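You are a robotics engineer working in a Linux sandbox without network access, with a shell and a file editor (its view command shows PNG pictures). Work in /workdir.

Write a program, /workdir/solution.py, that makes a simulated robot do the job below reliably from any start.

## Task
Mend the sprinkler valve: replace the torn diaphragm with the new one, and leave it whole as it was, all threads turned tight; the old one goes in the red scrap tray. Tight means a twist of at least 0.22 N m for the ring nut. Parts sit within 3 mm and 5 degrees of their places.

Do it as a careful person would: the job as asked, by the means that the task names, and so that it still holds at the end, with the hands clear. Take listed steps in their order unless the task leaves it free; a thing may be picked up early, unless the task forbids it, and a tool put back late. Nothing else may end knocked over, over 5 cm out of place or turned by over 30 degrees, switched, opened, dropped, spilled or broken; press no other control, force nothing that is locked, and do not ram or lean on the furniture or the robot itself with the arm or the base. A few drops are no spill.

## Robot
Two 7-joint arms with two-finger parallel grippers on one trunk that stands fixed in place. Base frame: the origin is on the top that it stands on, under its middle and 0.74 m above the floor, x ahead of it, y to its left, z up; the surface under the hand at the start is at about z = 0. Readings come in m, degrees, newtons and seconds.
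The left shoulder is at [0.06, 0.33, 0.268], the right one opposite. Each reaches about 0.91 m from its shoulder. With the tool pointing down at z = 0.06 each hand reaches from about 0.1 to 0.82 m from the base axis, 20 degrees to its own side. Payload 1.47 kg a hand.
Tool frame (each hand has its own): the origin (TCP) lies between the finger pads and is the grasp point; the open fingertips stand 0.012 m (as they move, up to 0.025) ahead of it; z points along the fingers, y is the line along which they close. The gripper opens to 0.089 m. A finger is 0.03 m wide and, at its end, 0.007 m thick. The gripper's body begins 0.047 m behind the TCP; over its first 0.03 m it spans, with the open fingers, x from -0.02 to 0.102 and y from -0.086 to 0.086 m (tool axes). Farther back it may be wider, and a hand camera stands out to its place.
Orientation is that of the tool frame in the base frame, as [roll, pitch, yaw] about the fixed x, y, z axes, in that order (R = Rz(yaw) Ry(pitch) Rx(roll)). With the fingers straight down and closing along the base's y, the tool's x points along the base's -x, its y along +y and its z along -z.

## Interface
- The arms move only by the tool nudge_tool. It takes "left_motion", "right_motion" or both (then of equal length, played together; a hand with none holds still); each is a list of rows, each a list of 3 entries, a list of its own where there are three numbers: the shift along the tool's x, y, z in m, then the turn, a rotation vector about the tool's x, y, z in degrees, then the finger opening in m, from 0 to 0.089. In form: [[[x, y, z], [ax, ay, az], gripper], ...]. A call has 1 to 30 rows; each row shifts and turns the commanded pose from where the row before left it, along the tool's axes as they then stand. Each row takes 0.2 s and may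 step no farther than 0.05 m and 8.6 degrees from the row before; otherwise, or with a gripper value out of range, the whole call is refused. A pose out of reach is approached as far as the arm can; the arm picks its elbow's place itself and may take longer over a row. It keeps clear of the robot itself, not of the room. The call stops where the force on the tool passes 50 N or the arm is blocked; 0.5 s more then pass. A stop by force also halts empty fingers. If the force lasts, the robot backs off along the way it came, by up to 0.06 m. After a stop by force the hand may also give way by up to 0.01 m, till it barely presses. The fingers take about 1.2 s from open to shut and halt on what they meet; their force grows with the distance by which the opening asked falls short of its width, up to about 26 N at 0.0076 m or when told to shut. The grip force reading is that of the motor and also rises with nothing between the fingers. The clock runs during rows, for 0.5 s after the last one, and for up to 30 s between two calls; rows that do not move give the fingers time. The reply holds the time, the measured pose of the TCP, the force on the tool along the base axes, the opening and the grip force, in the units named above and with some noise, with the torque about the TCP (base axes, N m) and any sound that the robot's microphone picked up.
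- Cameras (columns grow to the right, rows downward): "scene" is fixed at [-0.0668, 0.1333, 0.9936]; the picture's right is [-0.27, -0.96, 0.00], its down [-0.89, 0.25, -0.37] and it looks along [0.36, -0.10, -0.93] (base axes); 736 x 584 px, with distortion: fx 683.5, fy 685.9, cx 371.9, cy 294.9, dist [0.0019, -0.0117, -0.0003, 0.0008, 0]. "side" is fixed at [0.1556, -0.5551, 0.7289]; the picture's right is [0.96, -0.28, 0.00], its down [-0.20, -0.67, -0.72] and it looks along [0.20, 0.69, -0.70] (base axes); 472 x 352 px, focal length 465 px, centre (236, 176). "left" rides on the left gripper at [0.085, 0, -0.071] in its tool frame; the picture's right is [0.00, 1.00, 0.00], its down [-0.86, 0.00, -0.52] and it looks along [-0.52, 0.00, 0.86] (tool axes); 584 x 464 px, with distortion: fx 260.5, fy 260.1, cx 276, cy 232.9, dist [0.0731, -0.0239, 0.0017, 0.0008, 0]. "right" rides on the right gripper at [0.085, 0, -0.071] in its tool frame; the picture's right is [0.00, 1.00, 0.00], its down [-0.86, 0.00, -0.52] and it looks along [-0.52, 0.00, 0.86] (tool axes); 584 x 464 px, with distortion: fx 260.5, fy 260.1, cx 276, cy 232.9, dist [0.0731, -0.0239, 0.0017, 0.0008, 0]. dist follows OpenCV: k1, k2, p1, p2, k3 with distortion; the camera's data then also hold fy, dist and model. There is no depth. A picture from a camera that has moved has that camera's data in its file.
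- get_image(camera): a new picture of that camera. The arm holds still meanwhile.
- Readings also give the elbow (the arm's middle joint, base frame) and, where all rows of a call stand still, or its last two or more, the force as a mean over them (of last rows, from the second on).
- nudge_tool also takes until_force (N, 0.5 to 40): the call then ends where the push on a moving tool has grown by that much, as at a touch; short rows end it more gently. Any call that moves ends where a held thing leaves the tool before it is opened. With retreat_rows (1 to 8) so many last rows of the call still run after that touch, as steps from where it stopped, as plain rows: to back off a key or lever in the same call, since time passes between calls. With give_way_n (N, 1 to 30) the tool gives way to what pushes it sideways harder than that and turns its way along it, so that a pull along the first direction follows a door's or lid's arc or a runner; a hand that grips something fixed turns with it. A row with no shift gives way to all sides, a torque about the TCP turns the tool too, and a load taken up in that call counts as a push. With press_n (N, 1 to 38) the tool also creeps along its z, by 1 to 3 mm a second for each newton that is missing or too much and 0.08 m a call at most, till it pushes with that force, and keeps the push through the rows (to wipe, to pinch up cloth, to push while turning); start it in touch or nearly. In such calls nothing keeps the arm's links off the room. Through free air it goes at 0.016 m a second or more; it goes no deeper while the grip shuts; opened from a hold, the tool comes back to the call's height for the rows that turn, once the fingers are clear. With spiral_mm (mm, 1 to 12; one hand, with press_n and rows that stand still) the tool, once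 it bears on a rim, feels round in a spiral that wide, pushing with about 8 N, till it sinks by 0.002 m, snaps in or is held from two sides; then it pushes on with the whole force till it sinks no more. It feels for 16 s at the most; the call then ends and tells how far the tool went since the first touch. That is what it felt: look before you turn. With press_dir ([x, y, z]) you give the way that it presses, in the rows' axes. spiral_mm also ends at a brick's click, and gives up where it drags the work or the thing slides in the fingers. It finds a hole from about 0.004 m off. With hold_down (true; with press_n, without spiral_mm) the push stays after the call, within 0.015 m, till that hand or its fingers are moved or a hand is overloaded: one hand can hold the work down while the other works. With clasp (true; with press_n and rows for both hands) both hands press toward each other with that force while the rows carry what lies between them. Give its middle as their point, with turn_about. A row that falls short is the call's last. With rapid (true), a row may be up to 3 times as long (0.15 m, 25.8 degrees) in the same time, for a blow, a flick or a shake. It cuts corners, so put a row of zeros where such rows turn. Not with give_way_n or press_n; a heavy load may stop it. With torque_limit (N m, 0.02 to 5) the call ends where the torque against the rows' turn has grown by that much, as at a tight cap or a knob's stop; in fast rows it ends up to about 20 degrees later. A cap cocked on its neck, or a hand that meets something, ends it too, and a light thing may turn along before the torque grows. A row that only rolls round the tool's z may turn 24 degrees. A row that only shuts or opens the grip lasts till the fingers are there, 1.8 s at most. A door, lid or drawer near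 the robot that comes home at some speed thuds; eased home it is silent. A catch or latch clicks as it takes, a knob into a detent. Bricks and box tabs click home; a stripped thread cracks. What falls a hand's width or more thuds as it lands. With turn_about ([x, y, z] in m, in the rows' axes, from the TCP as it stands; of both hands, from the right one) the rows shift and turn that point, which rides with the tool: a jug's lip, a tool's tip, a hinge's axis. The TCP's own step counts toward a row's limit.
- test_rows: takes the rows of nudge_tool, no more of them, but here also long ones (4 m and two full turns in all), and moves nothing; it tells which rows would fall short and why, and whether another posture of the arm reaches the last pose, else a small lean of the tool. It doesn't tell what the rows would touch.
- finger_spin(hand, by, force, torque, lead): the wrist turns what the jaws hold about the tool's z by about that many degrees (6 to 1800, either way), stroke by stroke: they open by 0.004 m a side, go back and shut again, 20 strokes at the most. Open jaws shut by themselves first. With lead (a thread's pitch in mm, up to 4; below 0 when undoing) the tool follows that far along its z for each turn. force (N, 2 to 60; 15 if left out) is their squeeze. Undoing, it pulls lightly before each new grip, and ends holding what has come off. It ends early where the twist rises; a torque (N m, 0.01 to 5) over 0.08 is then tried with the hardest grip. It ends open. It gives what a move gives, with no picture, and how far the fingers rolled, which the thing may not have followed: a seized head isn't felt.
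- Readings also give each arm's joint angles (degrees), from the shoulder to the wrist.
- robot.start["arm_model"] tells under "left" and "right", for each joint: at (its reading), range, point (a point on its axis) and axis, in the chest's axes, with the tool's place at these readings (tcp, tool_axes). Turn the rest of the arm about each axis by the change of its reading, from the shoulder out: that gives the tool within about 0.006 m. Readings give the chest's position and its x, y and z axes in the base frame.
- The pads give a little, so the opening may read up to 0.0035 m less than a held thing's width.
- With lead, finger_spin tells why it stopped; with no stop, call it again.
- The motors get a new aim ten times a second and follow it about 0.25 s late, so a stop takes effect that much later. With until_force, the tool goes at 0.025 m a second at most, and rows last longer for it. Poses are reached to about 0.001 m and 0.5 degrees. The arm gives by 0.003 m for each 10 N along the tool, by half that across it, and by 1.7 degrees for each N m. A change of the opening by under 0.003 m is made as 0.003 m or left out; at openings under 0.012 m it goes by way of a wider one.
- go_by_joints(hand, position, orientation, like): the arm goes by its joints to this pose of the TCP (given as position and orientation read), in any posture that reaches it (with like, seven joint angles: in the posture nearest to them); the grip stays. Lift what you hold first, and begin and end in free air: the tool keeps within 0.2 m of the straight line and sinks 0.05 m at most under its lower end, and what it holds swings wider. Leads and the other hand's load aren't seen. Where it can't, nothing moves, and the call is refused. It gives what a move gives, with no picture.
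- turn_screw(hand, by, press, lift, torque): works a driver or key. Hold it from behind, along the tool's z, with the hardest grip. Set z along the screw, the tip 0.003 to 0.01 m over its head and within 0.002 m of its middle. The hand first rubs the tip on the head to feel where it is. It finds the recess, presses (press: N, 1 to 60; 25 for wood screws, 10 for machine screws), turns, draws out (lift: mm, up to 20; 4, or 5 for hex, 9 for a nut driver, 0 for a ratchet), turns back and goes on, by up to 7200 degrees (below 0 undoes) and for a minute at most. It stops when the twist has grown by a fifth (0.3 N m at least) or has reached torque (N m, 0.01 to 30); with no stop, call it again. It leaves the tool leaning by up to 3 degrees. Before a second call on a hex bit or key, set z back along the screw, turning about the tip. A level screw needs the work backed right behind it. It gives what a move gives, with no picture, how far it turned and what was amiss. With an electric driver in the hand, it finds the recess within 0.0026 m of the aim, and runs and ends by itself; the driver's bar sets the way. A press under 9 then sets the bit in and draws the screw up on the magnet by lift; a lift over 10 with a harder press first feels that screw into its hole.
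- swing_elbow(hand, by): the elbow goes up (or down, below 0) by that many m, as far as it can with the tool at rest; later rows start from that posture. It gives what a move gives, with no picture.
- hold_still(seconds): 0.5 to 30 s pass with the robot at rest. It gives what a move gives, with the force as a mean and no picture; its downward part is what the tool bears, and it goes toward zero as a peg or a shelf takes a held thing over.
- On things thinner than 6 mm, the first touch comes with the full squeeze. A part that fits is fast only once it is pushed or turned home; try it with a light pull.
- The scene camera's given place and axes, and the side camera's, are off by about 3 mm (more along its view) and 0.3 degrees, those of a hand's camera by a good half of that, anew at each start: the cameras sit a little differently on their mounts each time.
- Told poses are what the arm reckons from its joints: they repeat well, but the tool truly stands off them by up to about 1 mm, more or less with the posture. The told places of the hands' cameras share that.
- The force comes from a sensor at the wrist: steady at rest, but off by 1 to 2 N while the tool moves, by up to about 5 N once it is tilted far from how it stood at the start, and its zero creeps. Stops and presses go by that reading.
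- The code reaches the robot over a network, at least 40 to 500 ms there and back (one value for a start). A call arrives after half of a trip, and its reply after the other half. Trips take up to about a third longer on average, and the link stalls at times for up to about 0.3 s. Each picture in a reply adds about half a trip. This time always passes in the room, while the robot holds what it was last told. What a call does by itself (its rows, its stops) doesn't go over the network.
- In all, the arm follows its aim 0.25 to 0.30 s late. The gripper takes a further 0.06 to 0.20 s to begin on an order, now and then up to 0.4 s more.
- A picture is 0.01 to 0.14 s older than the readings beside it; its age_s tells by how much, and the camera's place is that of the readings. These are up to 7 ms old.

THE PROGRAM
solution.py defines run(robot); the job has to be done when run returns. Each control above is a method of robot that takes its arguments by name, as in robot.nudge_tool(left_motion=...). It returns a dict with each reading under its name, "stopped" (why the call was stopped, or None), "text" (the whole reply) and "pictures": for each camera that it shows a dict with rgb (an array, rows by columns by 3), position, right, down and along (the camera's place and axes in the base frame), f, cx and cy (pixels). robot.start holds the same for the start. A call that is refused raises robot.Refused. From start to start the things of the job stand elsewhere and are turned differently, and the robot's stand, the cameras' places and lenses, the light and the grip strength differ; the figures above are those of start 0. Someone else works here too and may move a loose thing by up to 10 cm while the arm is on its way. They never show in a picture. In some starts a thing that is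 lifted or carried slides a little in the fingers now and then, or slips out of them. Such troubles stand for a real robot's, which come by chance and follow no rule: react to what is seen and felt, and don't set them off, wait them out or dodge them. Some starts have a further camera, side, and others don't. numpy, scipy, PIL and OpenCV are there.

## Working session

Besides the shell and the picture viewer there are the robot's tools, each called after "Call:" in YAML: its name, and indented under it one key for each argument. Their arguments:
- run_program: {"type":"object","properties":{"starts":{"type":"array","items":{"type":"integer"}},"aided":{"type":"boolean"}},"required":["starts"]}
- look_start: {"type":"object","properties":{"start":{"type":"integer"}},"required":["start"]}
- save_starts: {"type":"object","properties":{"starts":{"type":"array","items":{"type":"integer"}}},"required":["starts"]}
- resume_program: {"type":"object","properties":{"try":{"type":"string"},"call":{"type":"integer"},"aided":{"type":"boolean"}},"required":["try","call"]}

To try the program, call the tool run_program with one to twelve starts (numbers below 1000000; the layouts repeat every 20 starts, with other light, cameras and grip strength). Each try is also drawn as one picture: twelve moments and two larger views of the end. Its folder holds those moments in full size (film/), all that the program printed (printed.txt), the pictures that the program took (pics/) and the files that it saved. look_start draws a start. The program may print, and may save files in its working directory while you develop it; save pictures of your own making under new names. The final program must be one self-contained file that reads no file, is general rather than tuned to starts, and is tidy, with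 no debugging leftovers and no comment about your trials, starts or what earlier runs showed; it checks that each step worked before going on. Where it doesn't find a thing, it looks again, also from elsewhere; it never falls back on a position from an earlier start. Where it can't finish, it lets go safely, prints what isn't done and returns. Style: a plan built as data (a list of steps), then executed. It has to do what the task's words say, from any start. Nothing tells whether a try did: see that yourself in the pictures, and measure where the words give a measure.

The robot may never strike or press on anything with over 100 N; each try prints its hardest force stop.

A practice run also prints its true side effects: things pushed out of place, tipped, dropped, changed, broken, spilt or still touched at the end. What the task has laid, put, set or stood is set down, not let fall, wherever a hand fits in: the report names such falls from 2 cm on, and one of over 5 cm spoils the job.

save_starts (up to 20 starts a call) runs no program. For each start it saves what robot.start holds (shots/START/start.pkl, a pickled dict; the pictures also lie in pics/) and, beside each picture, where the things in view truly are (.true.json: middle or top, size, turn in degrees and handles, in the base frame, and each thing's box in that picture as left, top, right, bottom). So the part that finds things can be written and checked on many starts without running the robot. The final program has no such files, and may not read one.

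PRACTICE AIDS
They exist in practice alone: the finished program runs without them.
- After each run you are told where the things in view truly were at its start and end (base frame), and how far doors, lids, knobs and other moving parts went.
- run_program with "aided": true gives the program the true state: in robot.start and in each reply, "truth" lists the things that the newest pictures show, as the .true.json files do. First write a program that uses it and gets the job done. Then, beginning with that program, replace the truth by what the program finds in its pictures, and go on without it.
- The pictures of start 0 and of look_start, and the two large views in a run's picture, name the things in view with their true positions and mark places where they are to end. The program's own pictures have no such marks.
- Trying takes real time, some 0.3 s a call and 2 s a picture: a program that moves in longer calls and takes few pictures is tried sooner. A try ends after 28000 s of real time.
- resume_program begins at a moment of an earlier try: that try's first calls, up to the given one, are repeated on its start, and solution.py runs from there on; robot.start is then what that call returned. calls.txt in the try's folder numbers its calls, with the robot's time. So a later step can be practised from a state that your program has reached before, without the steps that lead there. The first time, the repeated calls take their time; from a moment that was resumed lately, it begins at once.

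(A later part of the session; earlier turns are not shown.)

View /workdir/runs/053_start228/film.png

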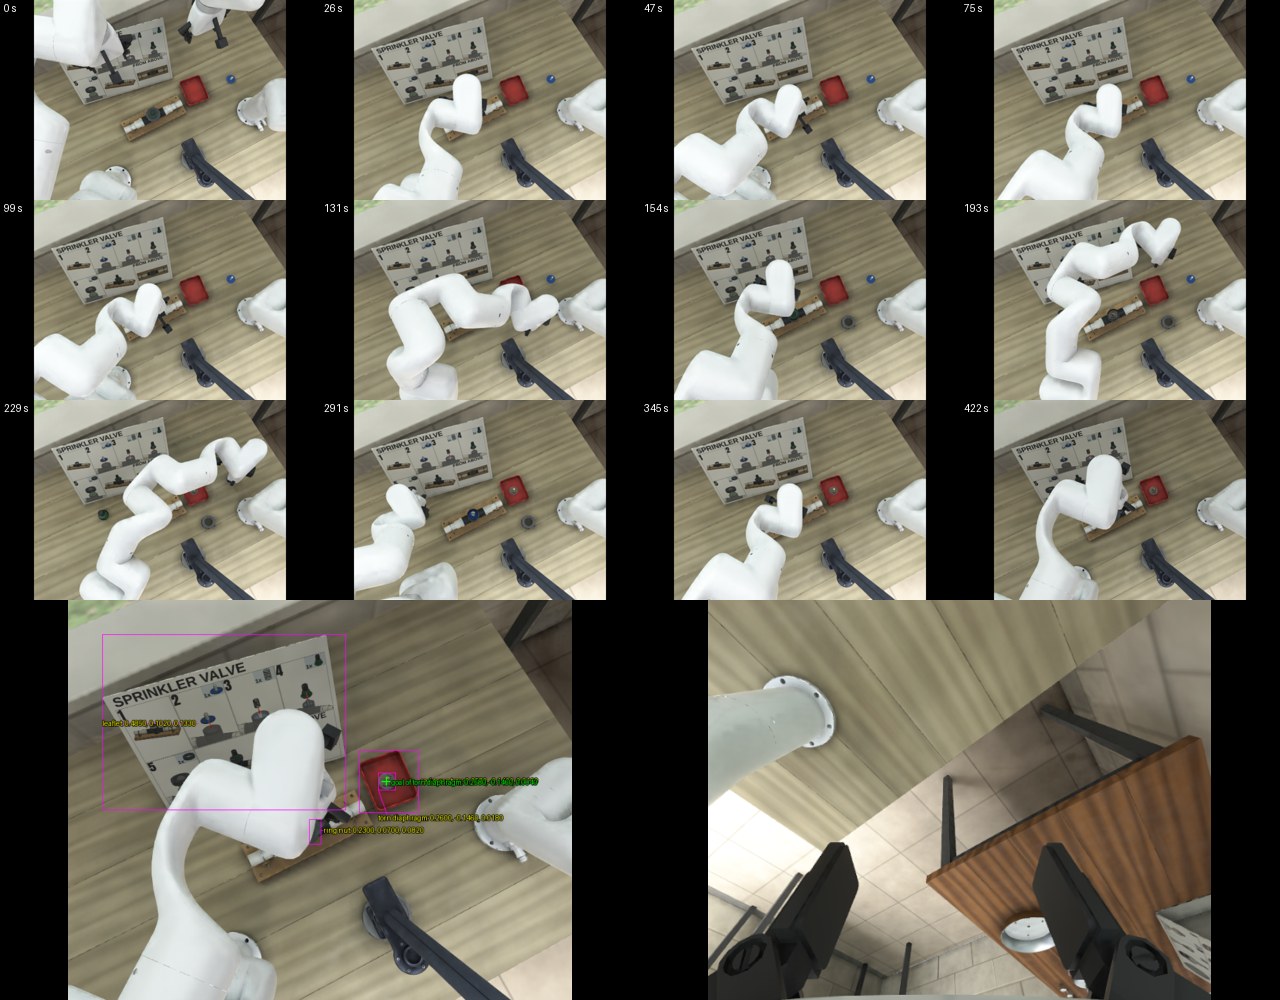

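View /workdir/runs/053_start226/film.png

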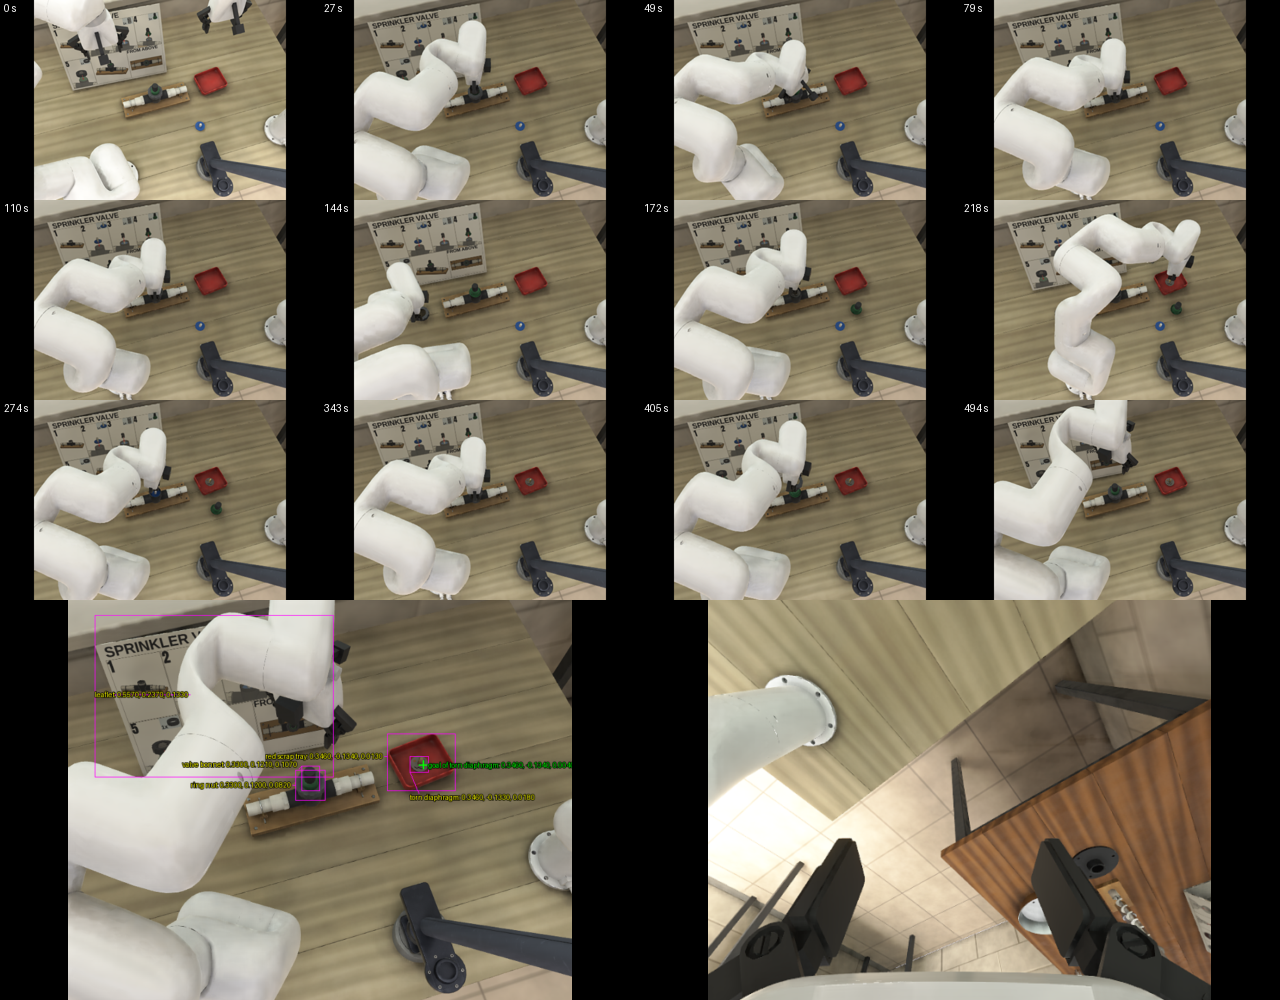

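```bash
cd /workdir && sed -n 420,900p solution.py
```

```text
        self.bare |= cv2.morphologyEx(np.uint8(wood), cv2.MORPH_OPEN, disc(0.02)) > 0
        self.bare |= cv2.dilate(relief(solids), disc(0.012)) > 0
        joined = cv2.morphologyEx(np.uint8(self.bare), cv2.MORPH_CLOSE, disc(0.008))
        joined = cv2.morphologyEx(joined, cv2.MORPH_OPEN, disc(0.008))
        _, labels = cv2.connectedComponents(joined)
        self.top = labels == 1 + np.argmax(np.append(np.bincount(labels.ravel())[1:], 0))

    def heights(self, solids, margin):
        unknown = np.minimum(2.7 * depth_inside(np.repeat(~self.top, 3, axis=1))[:, 1::3], 0.275)
        return cv2.dilate(np.maximum(unknown, relief(solids)), disc(margin))


# ---------------------------------------------------------------------------------------------
# Moving

class Pose(NamedTuple):
    """A pose of the TCP. The heading is the way to the hand's camera; with no lean the fingers point down."""
    place: np.ndarray
    heading: float
    lean: float = 0.0

    def axes(self):
        return turn("z", self.heading) @ turn("y", self.lean) @ np.diag([1.0, -1.0, -1.0])

    def wrist(self):
        return self.place - 0.247 * self.axes()[:, 2]

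    def at(self, height):
        return self._replace(place=self.place * FLAT + height * UP)

    def raised(self, rise):
        return self._replace(place=self.place + rise * UP)

    def eased(self):
        """Without a steep lean. That is made and unmade on the spot, or the wrist may flip over on the way."""
        return self._replace(lean=0.0) if self.lean == RIGHTING_LEANS[0] else self

    def apart(self, other):
        """The way to another pose, with the turn counted as a length."""
        return np.linalg.norm(other.place - self.place) + 0.0005 * abs(other.heading - self.heading)


def between(start, end, step, swing):
    count = max(1, math.ceil(np.linalg.norm(end.place - start.place) / step),
                math.ceil((abs(end.heading - start.heading) + abs(end.lean - start.lean)) / swing))
    return [Pose(*(a + (b - a) * i / count for a, b in zip(start, end))) for i in range(1, count + 1)]


def through(start, route, step, swing):
    return [pose for a, b in zip([start] + route, route) for pose in between(a, b, step, swing)]


def hug(path, floors):
    """Give the poses of a level path the least heights that clear the floors and change by ramps."""
    run = np.cumsum([0] + [a.apart(b) for a, b in zip(path, path[1:])])
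    heights = np.max(np.array(floors) - 2 * abs(run[:, None] - run), axis=1)
    return [pose.at(height) for pose, height in zip(path, heights)]


class Hand:
    """One arm. It keeps track of the commanded pose, since the rows are steps from there."""

    def __init__(self, robot, name):
        self.robot, self.name = robot, name
        self.side = 1 if name == "left" else -1
        self.camera_shift = np.zeros(3)
        self.load = None            # the thing in the fingers
        self.load_width = None
        self.load_foot = None       # its foot and its axes, in the tool's axes
        self.load_axes = None
        self.trail = []             # the poses by which it came through free air
        self.read(robot.start)
        self.opening = min(self.width, 0.089)
        self.pose = self.aim_axes = None
        self.find_aim([Pose(self.place, self.outward(self.place) + self.side * self.joints[6])])

    def read(self, reply):
        self.place = np.array(reply[self.name + "_position"])
        self.axes = Rotation.from_euler("xyz", reply[self.name + "_orientation"], degrees=True).as_matrix()
        self.joints = reply[self.name + "_joint angles"]
        self.width = reply[self.name + "_grip_width"]
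        self.force = np.array(reply[self.name + "_wrist_force"])
        return reply

    def find_aim(self, path, within=0.003):
        """After a move that ended early: the commanded pose is where the hand stands on its path, or off it."""
        def here(pose):
            return Pose(self.place, nearest_turn(azimuth(self.axes[:, 1]) + 90, pose.heading), pose.lean)

        nearest = min(path, key=lambda pose: pose.apart(here(pose)))
        if np.linalg.norm(nearest.place - self.place) < within and abs(here(nearest).heading - nearest.heading) < 1.5:
            self.pose, self.aim_axes = nearest, nearest.axes()
        else:
            self.pose, self.aim_axes = here(nearest), self.axes

    def outward(self, place):
        """The heading at a place that leaves the wrist's last joint in the middle of its range."""
        return azimuth(place - SHOULDERS[self.name])

    def at_ease(self, pose):
        """Whether the arm is neither folded up nor stretched out at a pose."""
        return 0.27 < np.linalg.norm(pose.wrist() - SHOULDERS[self.name] - SHOULDER_HEIGHT * UP) < 0.66

    def headings(self, place, liked=None, step=15):
        """The headings that the wrist allows at a place, in steps from the one that is liked, the nearest first."""
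        outward, liked = self.outward(place), self.pose.heading if liked is None else liked
        allowed = [liked + angle for angle in range(-720, 721, step) if abs(liked + angle - outward) < 166]
        return sorted(allowed, key=lambda heading: abs(heading - liked) + 360 * (abs(heading - outward) > 140))

    def rows(self, poses):
        rows, place, axes = [], self.pose.place, self.aim_axes
        for pose in poses:
            spin = Rotation.from_matrix(axes.T @ pose.axes()).as_rotvec(degrees=True)
            rows.append([(axes.T @ (pose.place - place)).tolist(), spin.tolist(), self.opening])
            place, axes = pose.place, pose.axes()
        return {self.name + "_motion": rows}

    def reaches(self, route):
        return "every row is in reach" in self.robot.test_rows(**self.rows(through(self.pose, route, 1.0, 120)))["text"]

    def follow(self, route, step=0.035, swing=8.0, slack=0.008, **limits):
        """Move through the poses, to within the slack. Tells whether one of the limits ended the move."""
        poses = through(self.pose, route, step, swing)
        for first in range(0, len(poses), 30):
            start, part = self.pose, poses[first:first + 30]
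            stopped = self.read(self.robot.nudge_tool(**self.rows(part), **limits))["stopped"]
            self.pose, self.aim_axes = part[-1], part[-1].axes()
            miss = Rotation.from_matrix(self.axes @ self.aim_axes.T).as_rotvec()
            short = max(np.linalg.norm(self.place - self.pose.place), 0.08 * np.linalg.norm(miss))
            if stopped or short > 0.008:
                self.find_aim([start] + through(start, part, 0.0005, 1.0))
            self.check_load()
            if stopped and limits:
                return True
            if stopped or short > slack:
                raise Stuck(self)
        if short <= 0.008 and (self.load or self.opening):
            self.pose = self.pose._replace(place=self.pose.place + 0.35 * (self.place - self.pose.place))
            self.aim_axes = Rotation.from_rotvec(0.35 * miss).as_matrix() @ self.aim_axes
        return False

    def travel(self, route):
        try:
            self.follow(route, step=0.03)
        finally:
            self.trail += route[:1 + np.argmin([self.pose.apart(pose) for pose in route])]

    def back_out(self):
        """Go back a stretch of the way by which the hand came."""
        way, self.trail = self.trail[:-8:-1], self.trail[:-6]
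        if way:
            self.follow(way, step=0.005, swing=4.0, until_force=6)

    def tuck_elbow(self):
        """Swing the elbow outward with the hand at rest, which turns the shoulder out of the other arm's way."""
        if self.joints[0] < 15:
            orientation = Rotation.from_matrix(self.aim_axes).as_euler("xyz", degrees=True)
            with contextlib.suppress(self.robot.Refused):
                self.read(self.robot.go_by_joints(hand=self.name, position=self.pose.place.tolist(),
                                                  orientation=orientation.tolist(), like=TUCKED + [self.joints[6]]))
            self.find_aim([self.pose])

    def roll_to(self, goal):
        """Shift to a pose nearby, then roll to its heading with the fingers open."""
        if self.follow([goal._replace(heading=self.pose.heading), goal], step=0.004, swing=22.0, torque_limit=1.0):
            raise Retry("the fingers met something")

    def lower(self, goal, beyond=0.03):
        """Go gently down onto a pose, or beyond it, until something bears. Gives how far above the pose that was."""
        for _ in range(2):
            near = goal.at(min(self.pose.place[2], goal.place[2] + 0.014))
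            descent = through(self.pose, [goal.at(self.pose.place[2]), near], 0.005, 8.0)
            self.follow(descent + between(near, goal.raised(-beyond), 0.002, 8.0), until_force=4)
            gap = self.place[2] - goal.place[2]
            if gap < 0.002:
                break
        return gap

    def feel_in(self):
        """Feel round in a spiral with the load bearing. Tells whether it sank in or is held from the sides."""
        reply = self.read(self.robot.nudge_tool(**self.rows([self.pose] * 2), press_n=8, spiral_mm=4))
        self.find_aim([self.pose], within=0.0)
        self.check_load()
        return "sank and bears again" in reply["text"]

    def is_caught(self):
        """Ease the load off what it bears on and pull lightly. Tells whether it is held there."""
        self.follow([self.pose.raised(0.004)], step=0.002)
        return self.follow([self.pose.raised(0.012)], step=0.002, until_force=6)

    def set_opening(self, opening):
        if opening != self.opening or not opening:
            self.opening = opening
            self.read(self.robot.nudge_tool(**{self.name + "_motion": [[[0, 0, 0], [0, 0, 0], opening]]}))

    def grip(self, part):
        """Shut the fingers. Tells whether they hold the part.
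        A fallen one may be askew and so wider; off the valve, where nothing else is near, any width will do."""
        self.set_opening(0.0)
        excess = self.width - part.grip.width
        return abs(excess) < 0.003 or part.fallen and (excess > 0 or not part.seated and self.width > 0.005)

    def take_up(self, part):
        """Note how a gripped part sits in the fingers."""
        self.load, self.load_width, part.seated = part, self.width, False
        self.load_foot = self.axes.T @ (part.place - self.place) * [1, part.fallen, 1]
        self.load_axes = self.pose.axes().T @ part.axes

    def load_pose(self):
        return self.place + self.axes @ self.load_foot, self.pose.axes() @ self.load_axes

    def upright_lean(self):
        """The lean at which the load stands upright."""
        return round(azimuth(-self.load_axes[[2, 0], 2]))

    def check_load(self):
        """Notice a load that has shifted or gone. A good grip that has shrunk by half is on something else."""
        part = self.load
        if part and abs(self.width - self.load_width) > 0.003:
            self.set_opening(0.0)
            gone = self.width < (0.002 if part.fallen else self.load_width / 2)
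            part.fallen, self.load_width = True, self.width
            if gone:
                self.load = None
                part.place, part.axes, part.lost = self.load_pose()[0] * FLAT, np.eye(3), True
                self.set_opening(part.grip.opening)
                raise Retry("it slipped out of the fingers")

    def points(self, opening):
        """Points on the gripper and on what it holds, in the tool's axes."""
        if not self.load:
            return gripper_points(opening)
        load = corners_of(posed(self.load.shape, self.load_foot, self.load_axes))
        return np.vstack([gripper_points(self.width), gripper_points(opening), load, self.load_foot])

    def arm_points(self, pose):
        """Points under the wrist and the forearm at a pose, in the tool's axes."""
        wrist = pose.wrist() - pose.place
        to_shoulder = SHOULDERS[self.name] + SHOULDER_HEIGHT * UP - pose.wrist()
        span = np.linalg.norm(to_shoulder)
        elbow = wrist + 0.55 * to_shoulder + math.sqrt(max(0.0, 0.33 ** 2 - span ** 2 / 4)) * UP
        points = [drum(0.05, -0.03, -0.03) + at for at in np.linspace(0.45 * wrist, wrist, 4)]
        points += [drum(0.09, -0.06, -0.06) + at for at in np.linspace(wrist, elbow, 8)]
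        return np.vstack(points) @ pose.axes()

    def view(self):
        picture = self.robot.get_image(camera=self.name)["pictures"][self.name]
        gripper = posed(fingers(self.width), self.place, self.axes)
        if self.load:
            gripper += posed(self.load.shape, *self.load_pose())
        return View(picture, self.axes @ self.camera_shift, gripper)


# ---------------------------------------------------------------------------------------------
# The job

class Job:
    def __init__(self, robot):
        self.robot = robot
        self.things = job_things()
        self.valve, self.tray, self.nut = (self.things[name] for name in ("valve", "tray", "ring nut"))
        self.under = {self.things[upper]: self.things[lower] for upper, lower in RESTS_ON.items()}
        self.table = Table()
        self.hands = [Hand(robot, name) for name in SHOULDERS]
        self.main = self.hand = self.hands[0]
        self.strokes = itertools.cycle(STROKES)
        self.stroke = None          # the headings between which the main hand turns the nut
        self.goal = None            # the pose that was last made for
        self.shunned = []           # goals on the way to which the arm got stuck
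        self.occupied = []          # spots of the table that turned out not to be free

    # What stands where

    def solids(self, without=None):
        known = [thing for thing in self.things.values() if not thing.lost and thing is not without
                 and thing is not self.hand.load]
        return [solid for thing in known for solid in thing.solids()]

    def heights(self, margin, without=None):
        return self.table.heights(ROBOT + self.solids(without), margin)

    def put_valve_at(self, place):
        self.valve.shape, self.valve.place = BODY + FITTINGS, place
        for part in self.things.values():
            if part.seated:
                part.place, part.lost = place + (NUT_TIGHT_AT if part is self.nut else part.seat) * UP, False

    def spot(self, thing, view):
        """Find a thing on the table in a picture, and note its place."""
        others = ROBOT + self.solids(without=thing)
        view.ignore([solid for solid in others if not (thing.fallen and solid[0] in ("board", "red"))])
        known, expected = thing.place is not None, thing.axes[:, 2]
        origin = thing.middle() if known else np.array([0.25, 0.0, 0.0])
        zone = self.table.top & (distance_from(origin) < 0.35) if known else distance_from(origin) < 0.5
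        best = 0.0
        for quality, place, axes in view.search(thing, zone):
            match = replace(thing, place=place, axes=axes)
            middle = match.middle()
            radius = np.linalg.norm(corners_of(match.solids()) * FLAT - middle, axis=1).max() + 0.012
            ground = view.share("ground" if thing.fallen else "wood", middle, radius)
            doubt = known * (np.linalg.norm(middle - origin) / 0.2) ** 2 + 0.1 * (axes[:, 2] @ expected < -0.5)
            doubt += sum(np.linalg.norm(middle - miss) < 0.015 for miss in thing.misses)
            score = quality * (1 + ground) / (1 + doubt)
            if quality > 0.45 and ground > (0.6 if thing.colour == "coil" else 0.25) and score > best:
                best, thing.place, thing.axes = score, place, axes
        thing.lost = not best
        self.table.add(view, ROBOT + self.solids())
        return not thing.lost

    def scene(self):
        return View(self.robot.get_image(camera="scene")["pictures"]["scene"])

    def views_around(self, place):
        """Pictures of a place and its surroundings, from more and more viewpoints."""
        hand = self.hand
        for away, angle in ((0.0, 0), (0.0, 120), (0.0, 240), (0.12, 0), (0.12, 120), (0.12, 240)):
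            over = place * FLAT + turn("z", angle) @ [away, 0, 0] + (0.24 + away) * UP
            liked = nearest_turn(hand.pose.heading + bool(angle) * 120, hand.outward(over))
            if self.approach([Pose(over, heading) for heading in hand.headings(over, liked)[:4]], 0.0, 0.089):
                yield hand.view()
        self.rest(hand)
        yield self.scene()

    def seek(self, thing):
        """Look for a thing on the table. What fell near the valve is first expected in its seat, and felt for."""
        fall, *misses = [np.linalg.norm((place - self.valve.place) * FLAT) for place in (thing.place, *thing.misses)]
        if thing.fallen and fall < 0.1 and min(misses, default=1.0) > 0.005:
            thing.place, thing.axes = self.valve.place + thing.seat * UP, np.eye(3)
            thing.seated, thing.lost = True, False
        elif not any(self.spot(thing, view) for view in self.views_around(thing.place)):
            if thing.fallen or not thing.grips:
                raise GiveUp("it is nowhere to be seen")
            thing.fallen = True
            raise Retry("it is not seen standing, and may have been knocked over")

    # Getting there

    def rest(self, hand):
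        place = np.array([0.28, 0.5 * hand.side, 0.4])
        twist = np.clip(hand.pose.heading - hand.outward(hand.pose.place), -90, 90)
        if hand.place[2] < 0.3:
            hand.follow([hand.pose.at(0.33)], slack=0.03)
        hand.trail = []
        hand.follow([hand.pose.eased(), Pose(place, hand.outward(place) + twist)], slack=0.08)
        beside_valve = not self.valve.lost and np.linalg.norm(self.valve.place - SHOULDERS[hand.name]) < 0.3
        if beside_valve and hand is not self.main:
            hand.tuck_elbow()

    def use(self, hand):
        if hand is not self.hand:
            self.rest(self.hand)
            self.hand = hand

    def with_room(self, goals, opening, without=None, barely=False):
        """Those poses at which gripper and arm fit: first the roomy ones, from which the camera sees the work.
        To fit barely, the gripper needs no margin, and may come down on what is low and sturdy."""
        if not goals:
            return []
        points = gripper_points(opening)
        sight = np.linspace([0.015, 0.0, 0.022], [0.085, 0.0, -0.071], 12)
        solids = self.solids(without)
        room, roomy = self.table.heights(solids, 0.0), self.heights(0.016, without)
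        if barely:
            tight = self.table.heights([solid for solid in solids if solid[0] not in ("board", "red", "grey")], 0.0)
        else:
            tight = self.heights(0.004, without)
        fitting = [goal for goal in goals if goal.place[2] >= lowest(tight, points, goal)
                   and goal.place[2] >= lowest(room, self.hand.arm_points(goal), goal)
                   and all(goal.lean != other.lean or goal.apart(other) > 0.02 for other in self.shunned)]
        return sorted(fitting, key=lambda goal: lowest(roomy, np.vstack([points, sight]), goal) > goal.place[2])

    def ways(self, goal, hover, opening):
        """Paths over all obstacles to above a goal. With a load, those that keep low over open table come first."""
        hand, start = self.hand, self.hand.pose
        heights = np.maximum(self.table.heights(self.solids(), 0.012), 0.01 if hand.load else 0.045)
        points = hand.points(opening)
        middle = (start.place + goal.place) / 2
        corners = [np.array([max(middle[0], 0.26), middle[1], 0.0])]
        if hand.load:
            across = self.valve.axes[:, np.argmax(abs(self.valve.axes[0]))]
            corners += [self.valve.place + side * 0.085 * across for side in (-1, 1)]
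        paths, first, last = [], start.eased(), goal.eased()
        for via in [[]] + [[end._replace(place=corner)] for corner in corners for end in (first, last)]:
            route = [pose.at(start.place[2]) for pose in (first, *via, last, goal)]
            path = [start] + through(start, route, 0.013, 4.0)
            floors = [lowest(heights, points, pose) + 0.019 for pose in path]
            above = goal.at(max(floors[-1], goal.place[2] + hover))
            paths.append(hug(path, [max(floors[0], start.place[2]), *floors[1:-1], above.place[2]]) + [above])
        if hand.load:
            clutter, depth = 0.02 + blur(np.sqrt(self.heights(0.0)), 0.04 / CELL), points[:, 2].max()
            paths.sort(key=lambda path: sum(clutter[cell(pose.place)] * (pose.place[2] - depth) for pose in path))
        return paths[:4 if hand.load else 3]

    def approach(self, goals, hover, opening):
        """Travel to above the first goal that the arm can reach, and give that goal."""
        hand = self.hand
        for goal in goals:
            for *path, above in self.ways(goal, hover, opening):
                if hand.reaches(path[::math.ceil(len(path) / 20)] + [path[-1], goal]):
                    if not hand.load:
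                        hand.opening = opening
                    self.goal = goal
                    hand.travel([path[0]] + path[:-1:2] + [path[-1], above, above])
                    return goal
        return None

    def grip_pose(self, part, heading, lean=0.0, offset=0.0):
        forward, _, down = Pose(0, heading, lean).axes().T
        dip = 0.015 * abs(forward[2])
        tips = part.place + part.grip.tips * part.axes[:, 2]
        if part.lying:
            tips = tips * FLAT + (0.003 + dip + np.min(corners_of(part.solids())[:, 2])) * UP
        else:
            tips += max(0.0, 0.003 + dip - part.grip.tips) * UP
        return Pose(tips + offset * forward * FLAT - fingertip(part.grip.width) * down, heading, lean)

    def put_pose(self, place, heading):
        """The pose that sets the load down at a place: upright, unless the hand would have to lean too far."""
        hand = self.hand
        righting = hand.pose.lean in RIGHTING_LEANS
        pose = Pose(0, heading, min(hand.upright_lean(), RIGHTING_LEANS[1]) if righting else hand.pose.lean)
        depth = np.min(hand.points(hand.width) @ pose.axes()[2])
        return pose._replace(place=place - pose.axes() @ hand.load_foot * FLAT - (depth - 0.0002) * UP)

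    # Taking and putting

    def take(self, part):
        """Get a part into the fingers and lift it a little."""
        if self.hand.load is part:
            return
        if part.lost:
            self.seek(part)
        seated = part.seated
        goal = self.reach_into_valve(part) if seated else self.reach_for(part)
        hand = self.hand
        if hand.grip(part):
            hand.take_up(part)
            if not hand.follow([hand.pose.raised(0.015)], step=0.005, until_force=12 if part.fallen else 40):
                return
            hand.load = None
            if seated and part is self.nut:     # it has caught on its thread
                part.seated = True
                self.unscrew(part)
                return
        part.misses.append(part.middle())
        part.seated, part.lost, part.fallen = False, True, True
        self.shunned.append(goal)
        hand.set_opening(part.grip.opening)
        hand.follow([hand.pose.raised(0.05)], step=0.01)
        raise Retry("the fingers did not get hold of it")

    def feel_down(self, goal):
        """Lower the open fingers to a pose. Tells whether they met something, and then stops just above that."""
        hand = self.hand
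        blocked = hand.follow([goal.at(hand.pose.place[2]), goal], step=0.004, until_force=5)
        if blocked:
            hand.follow([hand.pose.raised(0.003)])
        return blocked

    def valve_headings(self, liked):
        """The headings to try over the valve, where there is room for those of the stroke."""
        return np.clip(liked, *self.stroke), np.mean(self.stroke), *self.stroke

    def reach_into_valve(self, part):
        self.use(self.main)
        hand = self.hand
        goals = [self.grip_pose(part, heading) for heading in self.valve_headings(hand.pose.heading)]
        goal = self.approach(goals, 0.02, part.grip.opening)
        if not goal:
            raise Retry("the hand cannot get over the valve")
        part.fallen |= self.feel_down(goal)
        return goal

    def grips(self, part, barely):
        """The poses from which the hand could take a part on the table, the best first."""
        hand, along = self.hand, azimuth(-part.axes[:, 2])
        headings = hand.headings(part.place, part.heading)
        if part.lying:
            if not (barely or part.endwise or part is self.things["torn diaphragm"]):
                yield from self.with_room(self.righting_grips(part), part.grip.opening, part)
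            skews = (90, 70, -70, 45, -45) if part.endwise else (0, 20, -20)
```

```bash
cd /workdir && sed -n 900,1305p solution.py
```

```text
            skews = (90, 70, -70, 45, -45) if part.endwise else (0, 20, -20)
            headings = [heading for skew in skews for heading in hand.headings(part.place, along + skew, 180)]
        offsets = (0.0, 0.007, -0.007, 0.013, -0.013) if part.endwise else (0.0,)
        for lean in (0, 20, -20, 32, -32):
            goals = [self.grip_pose(part, heading, lean, offset) for heading in headings for offset in offsets]
            yield from self.with_room(goals, part.grip.opening, part, barely)

    def righting_grips(self, part):
        """Poses that take a lying part from its top end, so that leaning the other way stands it up."""
        upside_down = part.axes[2, 2] < -0.9
        headings = self.hand.headings(part.place, azimuth(-part.axes[:, 2]), 30 if upside_down else 360)
        return [self.grip_pose(part, heading, RIGHTING_LEANS[0], 0.015) for heading in headings]

    def reach_for(self, part):
        """Bring the open fingers down around a part on the table, looking again on the way."""
        hands = sorted(self.hands, key=lambda hand: hand is not self.hand)
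        for hand, barely, endwise in itertools.product(hands, (False, True), sorted({False, part.lying})):
            self.use(hand)
            part.endwise = endwise
            goal = self.approach(self.grips(part, barely), 0.05, part.grip.opening)
            if goal:
                break
        else:
            self.use(self.main)
            part.misses.append(part.middle())
            part.lost = True
            raise Retry("no hand can get at it")
        expected = replace(part)
        seen = self.spot(part, hand.view())
        shift = part.middle() - expected.middle()
        alike = abs(part.axes[:, 2] @ expected.axes[:, 2]) > 0.9
        if part.fallen and (not seen or 0.006 * (not part.misses) <= np.linalg.norm(shift) < 0.025):
            shift = np.zeros(3)     # what rests on something seems to shift when it is seen aslant
        elif not (seen and alike and np.linalg.norm(shift) < 0.006):
            raise Retry("it is not where it was")
        part.place, part.axes, part.lost = expected.place + shift, expected.axes, False
        goal = goal._replace(place=goal.place + shift)
        blocked = self.feel_down(goal)
        if not part.fallen:
            quality, place, _ = hand.view().fit(part.shape, part.place, part.axes)
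            if blocked or part.doubts < 2 and (quality < 0.3 or np.linalg.norm(place - part.place) > 0.006):
                part.doubts += 1
                part.lost = part.fallen = True
                hand.follow([goal.raised(0.05)], step=0.01)
                raise Retry("it is not between the fingers")
            if not goal.lean:
                self.centre_in_fingers(part, goal)
        return goal

    def centre_in_fingers(self, part, goal):
        """Where there is room, squeeze the part once crosswise, which brings it to the middle of the pads."""
        hand = self.hand
        for angle in sorted((90, -90), key=lambda angle: angle * (goal.heading - hand.outward(goal.place))):
            sweep = between(goal, goal._replace(heading=goal.heading + angle), 1.0, 10.0)
            if len(self.with_room(sweep, part.grip.opening, part)) == len(sweep) and hand.reaches(sweep[-1:]):
                hand.roll_to(sweep[-1])
                if hand.grip(part):
                    part.place = part.place + hand.axes[:, 1] * FLAT * (hand.axes[:, 1] @ (hand.place - part.place))
                hand.set_opening(part.grip.opening)
                hand.roll_to(goal)
                return

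    def let_go(self, rise=0.045):
        """Open the fingers on a part that has been set down, and rise from it."""
        hand, part = self.hand, self.hand.load
        hand.set_opening(part.grip.opening)
        axes, hand.load = hand.load_pose()[1], None
        part.axes = turn("z", azimuth(axes[:, 0])) if axes[2, 2] > 0.5 else axes
        hand.follow([hand.pose.raised(rise)], step=0.015)

    def free_spots(self, part):
        """Places with room for the part, within easy reach, those near the hand first."""
        radius = np.abs(corners_of(part.shape)[:, 0]).max()
        heights = self.heights(0.0)
        room, headroom = depth_inside(heights == 0) - radius, depth_inside(heights < 0.07)
        usable = (room > 0.02) & (GRID[..., 0] > 0.1) & (distance_from(np.zeros(3)) > 0.15)
        for hand in self.hands:
            distance = distance_from(SHOULDERS[hand.name])
            usable &= (distance > 0.26) & (distance < 0.64) if hand in (self.main, self.hand) else distance > 0.2
        lanes = [np.linspace(self.valve.place, thing.place, 8) for thing in (self.tray, self.things["new diaphragm"])]
        aside = np.min([distance_from(point) for point in np.vstack(lanes)], axis=0)
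        cost = (distance_from(self.hand.place) - 4 * np.minimum(room, 0.06) - 2 * np.minimum(headroom, 0.14)
                - 2 * np.minimum(aside, 0.07) - 2 * np.minimum(distance_from(self.valve.place), 0.2))
        cost += sum(distance_from(place) < 0.09 for place in self.occupied)
        cost[~usable] = np.inf
        obstacles = self.table.heights(self.solids(), 0.008)
        while np.isfinite(cost.min()):
            place = GRID[np.unravel_index(np.argmin(cost), cost.shape)]
            cost[distance_from(place) < 0.03] = np.inf
            straight = Pose(place + 0.03 * UP, 0.0)     # as the main hand will take it again
            if lowest(obstacles, self.main.arm_points(straight), straight) < straight.place[2]:
                yield place

    def put_poses(self, part):
        """Poses that set the load on a free spot. What stays lying is laid so that it can be stood up from there."""
        hand = self.hand
        for place in self.free_spots(part):
            goals = [self.put_pose(place, heading) for heading in hand.headings(place)]
            goals = [goal for goal in goals if hand.at_ease(goal)
                     and ((goal.axes() @ hand.load_axes)[2, 2] > 0.5 or self.can_right(part, goal))]
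            yield from self.with_room(goals, part.grip.opening)[:3]

    def can_right(self, part, goal):
        hand = self.hand
        laid = replace(part, place=goal.place + goal.axes() @ hand.load_foot, axes=goal.axes() @ hand.load_axes,
                       endwise=False)
        grips = [grip.raised(0.002) for grip in self.righting_grips(laid)
                 if 15 < abs(grip.heading - hand.outward(grip.place)) < 65 and hand.at_ease(grip)]
        return any(hand.reaches([grip.raised(0.1), grip]) for grip in self.with_room(grips, laid.grip.opening))

    def sees_intruder(self, part):
        """Whether the tray or the new diaphragm shows under the held part, where the table was bare before."""
        view = self.hand.view()
        view.ignore(self.solids())
        ground = GRID[(distance_from(self.hand.load_pose()[0]) < 0.055) & (self.heights(0.012) == 0)]
        return any(np.sum(view.sample(colour, ground) > 0.6) > 8 for colour in {"red", "blue"} - {part.colour})

    def put_down(self, part):
        """Set the held part on a free spot of the table."""
        hand = self.hand
        goal = self.approach(self.put_poses(part), 0.02, part.grip.opening)
        if not goal:
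            raise GiveUp("there is no free spot for it")
        if self.sees_intruder(part) or hand.lower(goal) > part.play:
            self.occupied.append(goal.place)
            raise Retry("something is in the way on the table")
        part.place, part.heading, part.misses = hand.load_pose()[0] * FLAT, goal.heading, []
        self.let_go()
        seen = self.spot(part, hand.view())
        part.fallen = not seen or part.lying
        if not seen:
            raise Retry("it does not stand where it was put")

    # The steps of the plan

    def survey(self):
        """Find the valve, the tray and the new diaphragm, map the table, and choose the hand for the work."""
        def overviews():
            yield View(self.robot.start["pictures"]["scene"])
            for hand in self.hands:
                self.rest(hand)
            yield self.scene()
            for hand in self.hands:
                for x, y, twist in ((0.28, 0.12, 120), (0.28, -0.1, 120), (0.3, -0.1, 20), (0.2, -0.1, -70)):
                    place = np.array([x, y * hand.side, 0.38])
                    route = [Pose(place, hand.outward(place) - hand.side * twist)]
                    if hand.reaches(route):
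                        hand.follow(route)
                        yield hand.view()
                self.rest(hand)

        wanted = [self.valve, self.tray, self.things["new diaphragm"]]
        for count, view in enumerate(overviews(), 1):
            for thing in wanted:
                if thing.lost:
                    self.spot(thing, view)
            self.table.add(view, ROBOT + self.solids())
            if count > 1 and not any(thing.lost for thing in wanted):
                break
        else:
            raise GiveUp("the valve, the tray and the new diaphragm were not all found")
        self.put_valve_at(self.valve.place)

        def ease(hand):
            distances = [np.linalg.norm(thing.place - SHOULDERS[hand.name]) for thing in wanted]
            valve, tray, new = (min(distance - 0.2, 0.75 - distance) for distance in distances)
            return min(valve, tray, max(new, 0.025))

        self.main = self.hand = max(self.hands, key=ease)
        for hand in self.hands:
            self.rest(hand)

    def sight_valve(self, headings):
        """Look down on the valve at the first heading that can be reached. Gives its place and the hand's axes."""
        hand = self.hand
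        if not self.approach([self.grip_pose(self.nut, heading) for heading in headings], 0.085, 0.08):
            raise Retry("the hand cannot get over the valve")
        view = hand.view()
        quality, place, _ = view.fit(VALVE_TOP, self.valve.place, reach=0.022)
        if quality < 0.45:
            raise Retry("the valve does not show clearly")
        self.put_valve_at(place)
        self.table.add(view, ROBOT + self.solids())
        return place[:2], hand.axes[:2, :2]

    def next_stroke(self):
        """The next stroke in turn that the hand can make at any height over the valve, clear of the other arm."""
        hand, nut = self.hand, self.nut
        to_other = next(SHOULDERS[other.name] for other in self.hands if other is not hand) - self.valve.place
        margin = 0.008 * to_other / np.linalg.norm(to_other)
        for twists in itertools.islice(self.strokes, len(STROKES)):
            first, last = hand.outward(nut.place) + np.array(twists)
            sweep = [self.grip_pose(nut, heading).raised(0.02) for heading in np.linspace(first, last, 16)]
            start, end = (Pose(sweep[0].place + margin + 0.07 * UP, heading) for heading in (last, first))
            routes = [[start, start.raised(-dip), end.raised(-dip), end] for dip in (0.0, 0.03, 0.06, 0.09)]
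            if len(self.with_room(sweep, 0.089, nut)) == len(sweep) and all(map(hand.reaches, routes)):
                return first, last
        raise GiveUp("there is no room to turn the nut")

    def centre_on_valve(self):
        """Look at the valve from two sides, feel its axis by gripping the nut, and calibrate the camera on it."""
        hand, nut = self.hand, self.nut
        self.sight_valve(hand.headings(nut.place, hand.outward(nut.place), 45))
        self.stroke = first, last = self.next_stroke()
        sightings = [self.sight_valve([heading]) for heading in (last, first)]
        equations = np.vstack([np.hstack([np.eye(2), axes]) for _, axes in sightings])
        axis = np.linalg.solve(equations, np.concatenate([place for place, _ in sightings]))[:2]
        self.put_valve_at(np.append(axis, 0.0))
        touches = []
        for heading in (first + 90, first):
            goal = self.grip_pose(nut, heading)
            hand.roll_to(goal.at(hand.pose.place[2]))
            if hand.follow([goal], step=0.004, until_force=6) or not hand.grip(nut):
                hand.set_opening(0.08)
                raise Retry("the fingers did not close on the nut")
            touches.append((hand.axes[:2, 1], hand.axes[:2, 1] @ hand.place[:2]))
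            hand.set_opening(nut.grip.opening)
        axis = np.linalg.solve(*map(np.array, zip(*touches)))
        self.put_valve_at(np.append(axis, 0.0))
        hand.camera_shift[:2] += np.mean([axes.T @ (axis - place) for place, axes in sightings], axis=0)

    def turn_nut(self, start, end, limit):
        """One stroke on the nut, following its thread. Tells whether the twist reached the limit."""
        hand, nut = self.hand, self.nut
        hand.set_opening(nut.grip.opening)
        hand.roll_to(self.grip_pose(nut, start))
        if not hand.grip(nut):
            hand.set_opening(nut.grip.opening)
            raise Retry("the fingers did not close on the nut")
        goal = self.grip_pose(nut, end).raised(PITCH * (end - start) / 360)
        limited = hand.follow([goal], torque_limit=limit)
        height = nut.place[2] + PITCH * (hand.pose.heading - start) / 360
        nut.place = self.valve.place + np.clip(height, NUT_TIGHT_AT, nut.seat) * UP
        return limited

    def unscrew(self, nut):
        """Turn the nut stroke by stroke until it follows a light pull."""
        hand, (first, last) = self.hand, self.stroke
        if not nut.seated:
            return
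        if hand.place[2] > 0.12:
            nut.fallen = False
            self.reach_into_valve(nut)
            if nut.fallen:
                raise Retry("the fingers did not get down around it")
        for _ in range(math.ceil(MOST_TURNING / (last - first))):
            self.turn_nut(first, last, 1.5)
            start, weight = hand.pose, hand.force[2]
            held = hand.follow([start.raised(0.004)], step=0.001, until_force=6) or hand.force[2] < weight - 3
            if not held and not hand.follow([start.raised(0.016)], step=0.002, until_force=6):
                nut.place = hand.place - (nut.grip.tips + fingertip(nut.grip.width)) * UP
                hand.take_up(nut)
                return
            hand.follow([start], step=0.002, until_force=20)
        raise GiveUp("the nut does not come off")

    def set_aside(self, part):
        self.take(part)
        self.put_down(part)

    def scrap(self, part):
        """Set a part down in the tray."""
        tray = self.tray
        if part.lost:
            self.seek(part)
            if part.place[2] < 0.03 and np.all(abs(tray.axes.T @ (part.place - tray.place))[:2] < [0.042, 0.032]):
                return
        self.take(part)
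        hand = self.hand
        if tray.lost:
            self.seek(tray)
        middle = tray.place + TRAY_FLOOR * UP
        goals = [self.put_pose(middle, heading) for heading in hand.headings(middle)]
        goal = self.approach(self.with_room(goals, part.grip.opening, tray), 0.07, part.grip.opening)
        if not goal:
            self.put_down(part)
            self.use(next(other for other in self.hands if other is not hand))
            raise Retry("this hand cannot reach the tray")
        if not self.spot(tray, hand.view()) or np.linalg.norm((tray.place - middle) * FLAT) > 0.015:
            raise Retry("the tray is not where it was")
        middle = tray.place + TRAY_FLOOR * UP
        goal = self.put_pose(middle, goal.heading)
        hand.follow([goal.raised(0.04)], step=0.02)
        gap = hand.lower(goal)
        if gap > part.play or hand.view().share("red", middle, 0.028) < 0.8:
            hand.follow([goal.raised(0.07)], step=0.01)
            self.spot(tray, hand.view())
            raise Retry("it did not come down inside the tray")
        part.place = hand.load_pose()[0] - gap * UP
        self.let_go()
        if hand.view().fit(part.shape, part.place, part.axes)[0] < 0.4:
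            part.lost = part.fallen = True
            raise Retry("it does not show in the tray")

    def insert(self, part):
        """Put a part in its seat on the valve. If it keeps refusing, the part under it is put in afresh."""
        under = self.under.get(part)
        if under and not under.seated:
            self.insert(under)
        self.take(part)
        if self.hand is not self.main or self.hand.pose.lean or part.fallen:
            self.put_down(part)
            self.use(self.main)
            raise Retry("it has to be taken anew, straight and by the main hand")
        hand, seat = self.hand, self.valve.place + part.seat * UP
        heading, keeps_turn = hand.pose.heading, part is self.things["bonnet"]
        if keeps_turn:
            heading = nearest_turn(heading - azimuth(hand.load_pose()[1][:, 0]), np.mean(self.stroke))
        goals = [self.put_pose(seat, heading) for heading in self.valve_headings(heading)]
        goal = self.approach(goals, 0.02, part.grip.opening)
        if not goal:
            raise Retry("the hand cannot get over the valve")
        if keeps_turn and goal is not goals[0]:
            goal = self.approach(goals[:1], 0.02, part.grip.opening) or goal
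        gap = hand.lower(goal, beyond=0.008)
        sunk = -0.006 < gap < 0.0025 or 0 < gap < 0.013 and hand.feel_in()
        if not sunk and not (part is self.nut and hand.is_caught()):
            hand.follow([hand.pose.raised(0.035)], step=0.005)
            self.put_down(part)
            part.refusals += 1
            if under and part.refusals % 3 == 0:
                under.fallen = True
                self.set_aside(under)
            raise Retry("it did not sink into its seat")
        part.place, part.seated = seat, True
        self.let_go(0.0 if part is self.nut else 0.045)

    def screw_on(self, nut):
        """Set the nut on its thread and turn it until the wrist feels that it is tight."""
        if not nut.seated or nut.place[2] > nut.seat - 0.0005:
            self.insert(nut)
        first, last = self.stroke
        for _ in range(math.ceil(MOST_TURNING / (last - first))):
            if self.turn_nut(last, first, 0.25) and self.nut_is_tight():
                if nut.place[2] < NUT_TIGHT_AT + PITCH:
                    return
                break
        self.unscrew(nut)
        self.put_down(nut)
        raise Retry("the nut did not run down its thread")

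    def nut_is_tight(self):
        hand = self.hand
        hand.set_opening(self.nut.grip.opening)
        hand.roll_to(self.grip_pose(self.nut, np.mean(self.stroke)))
        reply = hand.read(self.robot.finger_spin(hand=hand.name, by=60, force=25, lead=1000 * PITCH, torque=TIGHT))
        hand.find_aim([hand.pose])
        hand.opening = min(hand.width, 0.089)
        return "rose to the torque" in reply["text"]

    def withdraw(self):
        """Take the hand away, and see that the valve is whole."""
        hand = self.hand
        hand.set_opening(0.08)
        hand.follow([self.grip_pose(self.nut, hand.pose.heading).raised(0.085)], step=0.02)
        quality, place, _ = hand.view().fit(VALVE_TOP, self.valve.place)
        hand.follow([hand.pose.at(0.3)])
        if quality < 0.45 or np.linalg.norm(place - self.valve.place) > 0.003:
            raise GiveUp("the closed valve does not look as it did")

    def empty_hand(self):
        if self.hand.load:
            self.put_down(self.hand.load)

    def clear_hand(self):
        """Open the fingers and rise; what is still held is first lowered until it bears."""
        hand = self.hand
        if hand.load:
            hand.lower(hand.pose.at(0.03))
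            self.let_go(0.0)
        hand.set_opening(max(hand.opening, min(hand.width + 0.015, 0.089)))
        hand.follow([hand.pose.at(max(0.3, hand.place[2]))])

    # Doing a step until it has worked

    def do(self, action, name=None):
        trouble = None
        for _ in range(ATTEMPTS):
            try:
                if isinstance(trouble, Stuck):
                    self.shunned += [self.goal] if self.goal else []
                    trouble.hand.back_out()
                return getattr(self, action)(*([self.things[name]] if name else []))
            except Retry as error:
                trouble = error
                print(f"{describe(action, name)}: {trouble}; trying again")
        raise GiveUp(trouble)


def describe(action, name):
    return f"{action.replace('_', ' ')} {name or ''}".strip()


def run(robot):
    job = Job(robot)
    for index, step in enumerate(PLAN):
        try:
            job.do(*step)
        except Exception as trouble:    # whatever stops the job, the hand is first emptied and taken away
            for action in ("empty_hand", "clear_hand"):
                with contextlib.suppress(GiveUp, robot.Refused):
                    job.do(action)
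            print(f"Stopped at '{describe(*step)}': {trouble}.")
            print("Not done: " + ", ".join(describe(*rest) for rest in PLAN[index:]) + ".")
            return
    print("The valve is mended and tight, and the torn diaphragm is in the scrap tray.")
```

```bash
cd /workdir && ls runs/053_start228 && head -c 1500 runs/053_start228/calls.txt; echo; for s in 224 225 226 227 228 229 230 231 232 233 234 235; do echo "== $s"; grep -n "finger_spin" runs/053_start$s/calls.txt | cut -c1-330; done
```

```text
calls.txt
film
film.png
pics
printed.txt
solution.py
1 6.6 s nudge_tool
2 10.9 s nudge_tool
3 11.0 s get_image
4 12.2 s nudge_tool
5 13.3 s nudge_tool
6 13.4 s test_rows
7 20.3 s nudge_tool
8 20.5 s get_image
9 20.7 s test_rows
10 20.8 s test_rows
11 20.9 s test_rows
12 21.1 s test_rows
13 21.2 s test_rows
14 25.9 s nudge_tool
15 26.0 s get_image
16 26.3 s test_rows
17 33.0 s nudge_tool
18 34.3 s nudge_tool
19 34.5 s get_image
20 36.5 s nudge_tool
21 41.6 s nudge_tool
22 43.6 s nudge_tool
23 44.9 s nudge_tool
24 46.8 s nudge_tool
25 47.7 s nudge_tool
26 49.6 s nudge_tool
27 50.9 s nudge_tool
28 52.0 s nudge_tool
29 54.1 s nudge_tool
30 60.4 s nudge_tool
31 61.2 s nudge_tool
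32 62.1 s nudge_tool
33 63.4 s nudge_tool
34 66.7 s nudge_tool
35 68.8 s nudge_tool
36 75.1 s nudge_tool
37 76.5 s nudge_tool
38 77.4 s nudge_tool
39 78.7 s nudge_tool
40 81.9 s nudge_tool
41 84.0 s nudge_tool
42 91.1 s nudge_tool
43 92.5 s nudge_tool
44 93.4 s nudge_tool
45 95.5 s nudge_tool
46 98.6 s nudge_tool
47 100.7 s nudge_tool
48 106.9 s nudge_tool
49 108.4 s nudge_tool
50 109.3 s nudge_tool
51 110.6 s nudge_tool
52 113.7 s nudge_tool
53 115.8 s nudge_tool
54 122.1 s nudge_tool
55 123.8 s nudge_tool
56 125.8 s nudge_tool
57 126.1 s test_rows
58 131.1 s nudge_tool
59 131.2 s get_image
60 134.0 s nudge_tool
61 135.7 s nudge_tool
62 137.0 s nudge_tool
63 138.3 s nudge_tool
64 138.4 s get_image
65 138.7 s test_rows
66 142.8 s nudge_tool
67 145.9 s nudge_tool
68 147.4 s nudge_tool
69 148.9 s nudge_tool
70 149.1 s test_rows
71 150.7 s nudge_tool
72 151.7 s
== 224
186:186 429.6 s finger_spin
== 225
194:194 378.4 s finger_spin
== 226
220:220 488.4 s finger_spin
== 227
188:188 386.6 s finger_spin
== 228
201:201 417.4 s finger_spin
== 229
216:216 433.0 s finger_spin
== 230
209:209 458.9 s finger_spin
== 231
191:191 438.1 s finger_spin
== 232
195:195 395.9 s finger_spin
== 233
194:194 370.4 s finger_spin
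== 234
194:194 440.8 s finger_spin
== 235
187:187 429.7 s finger_spin
```

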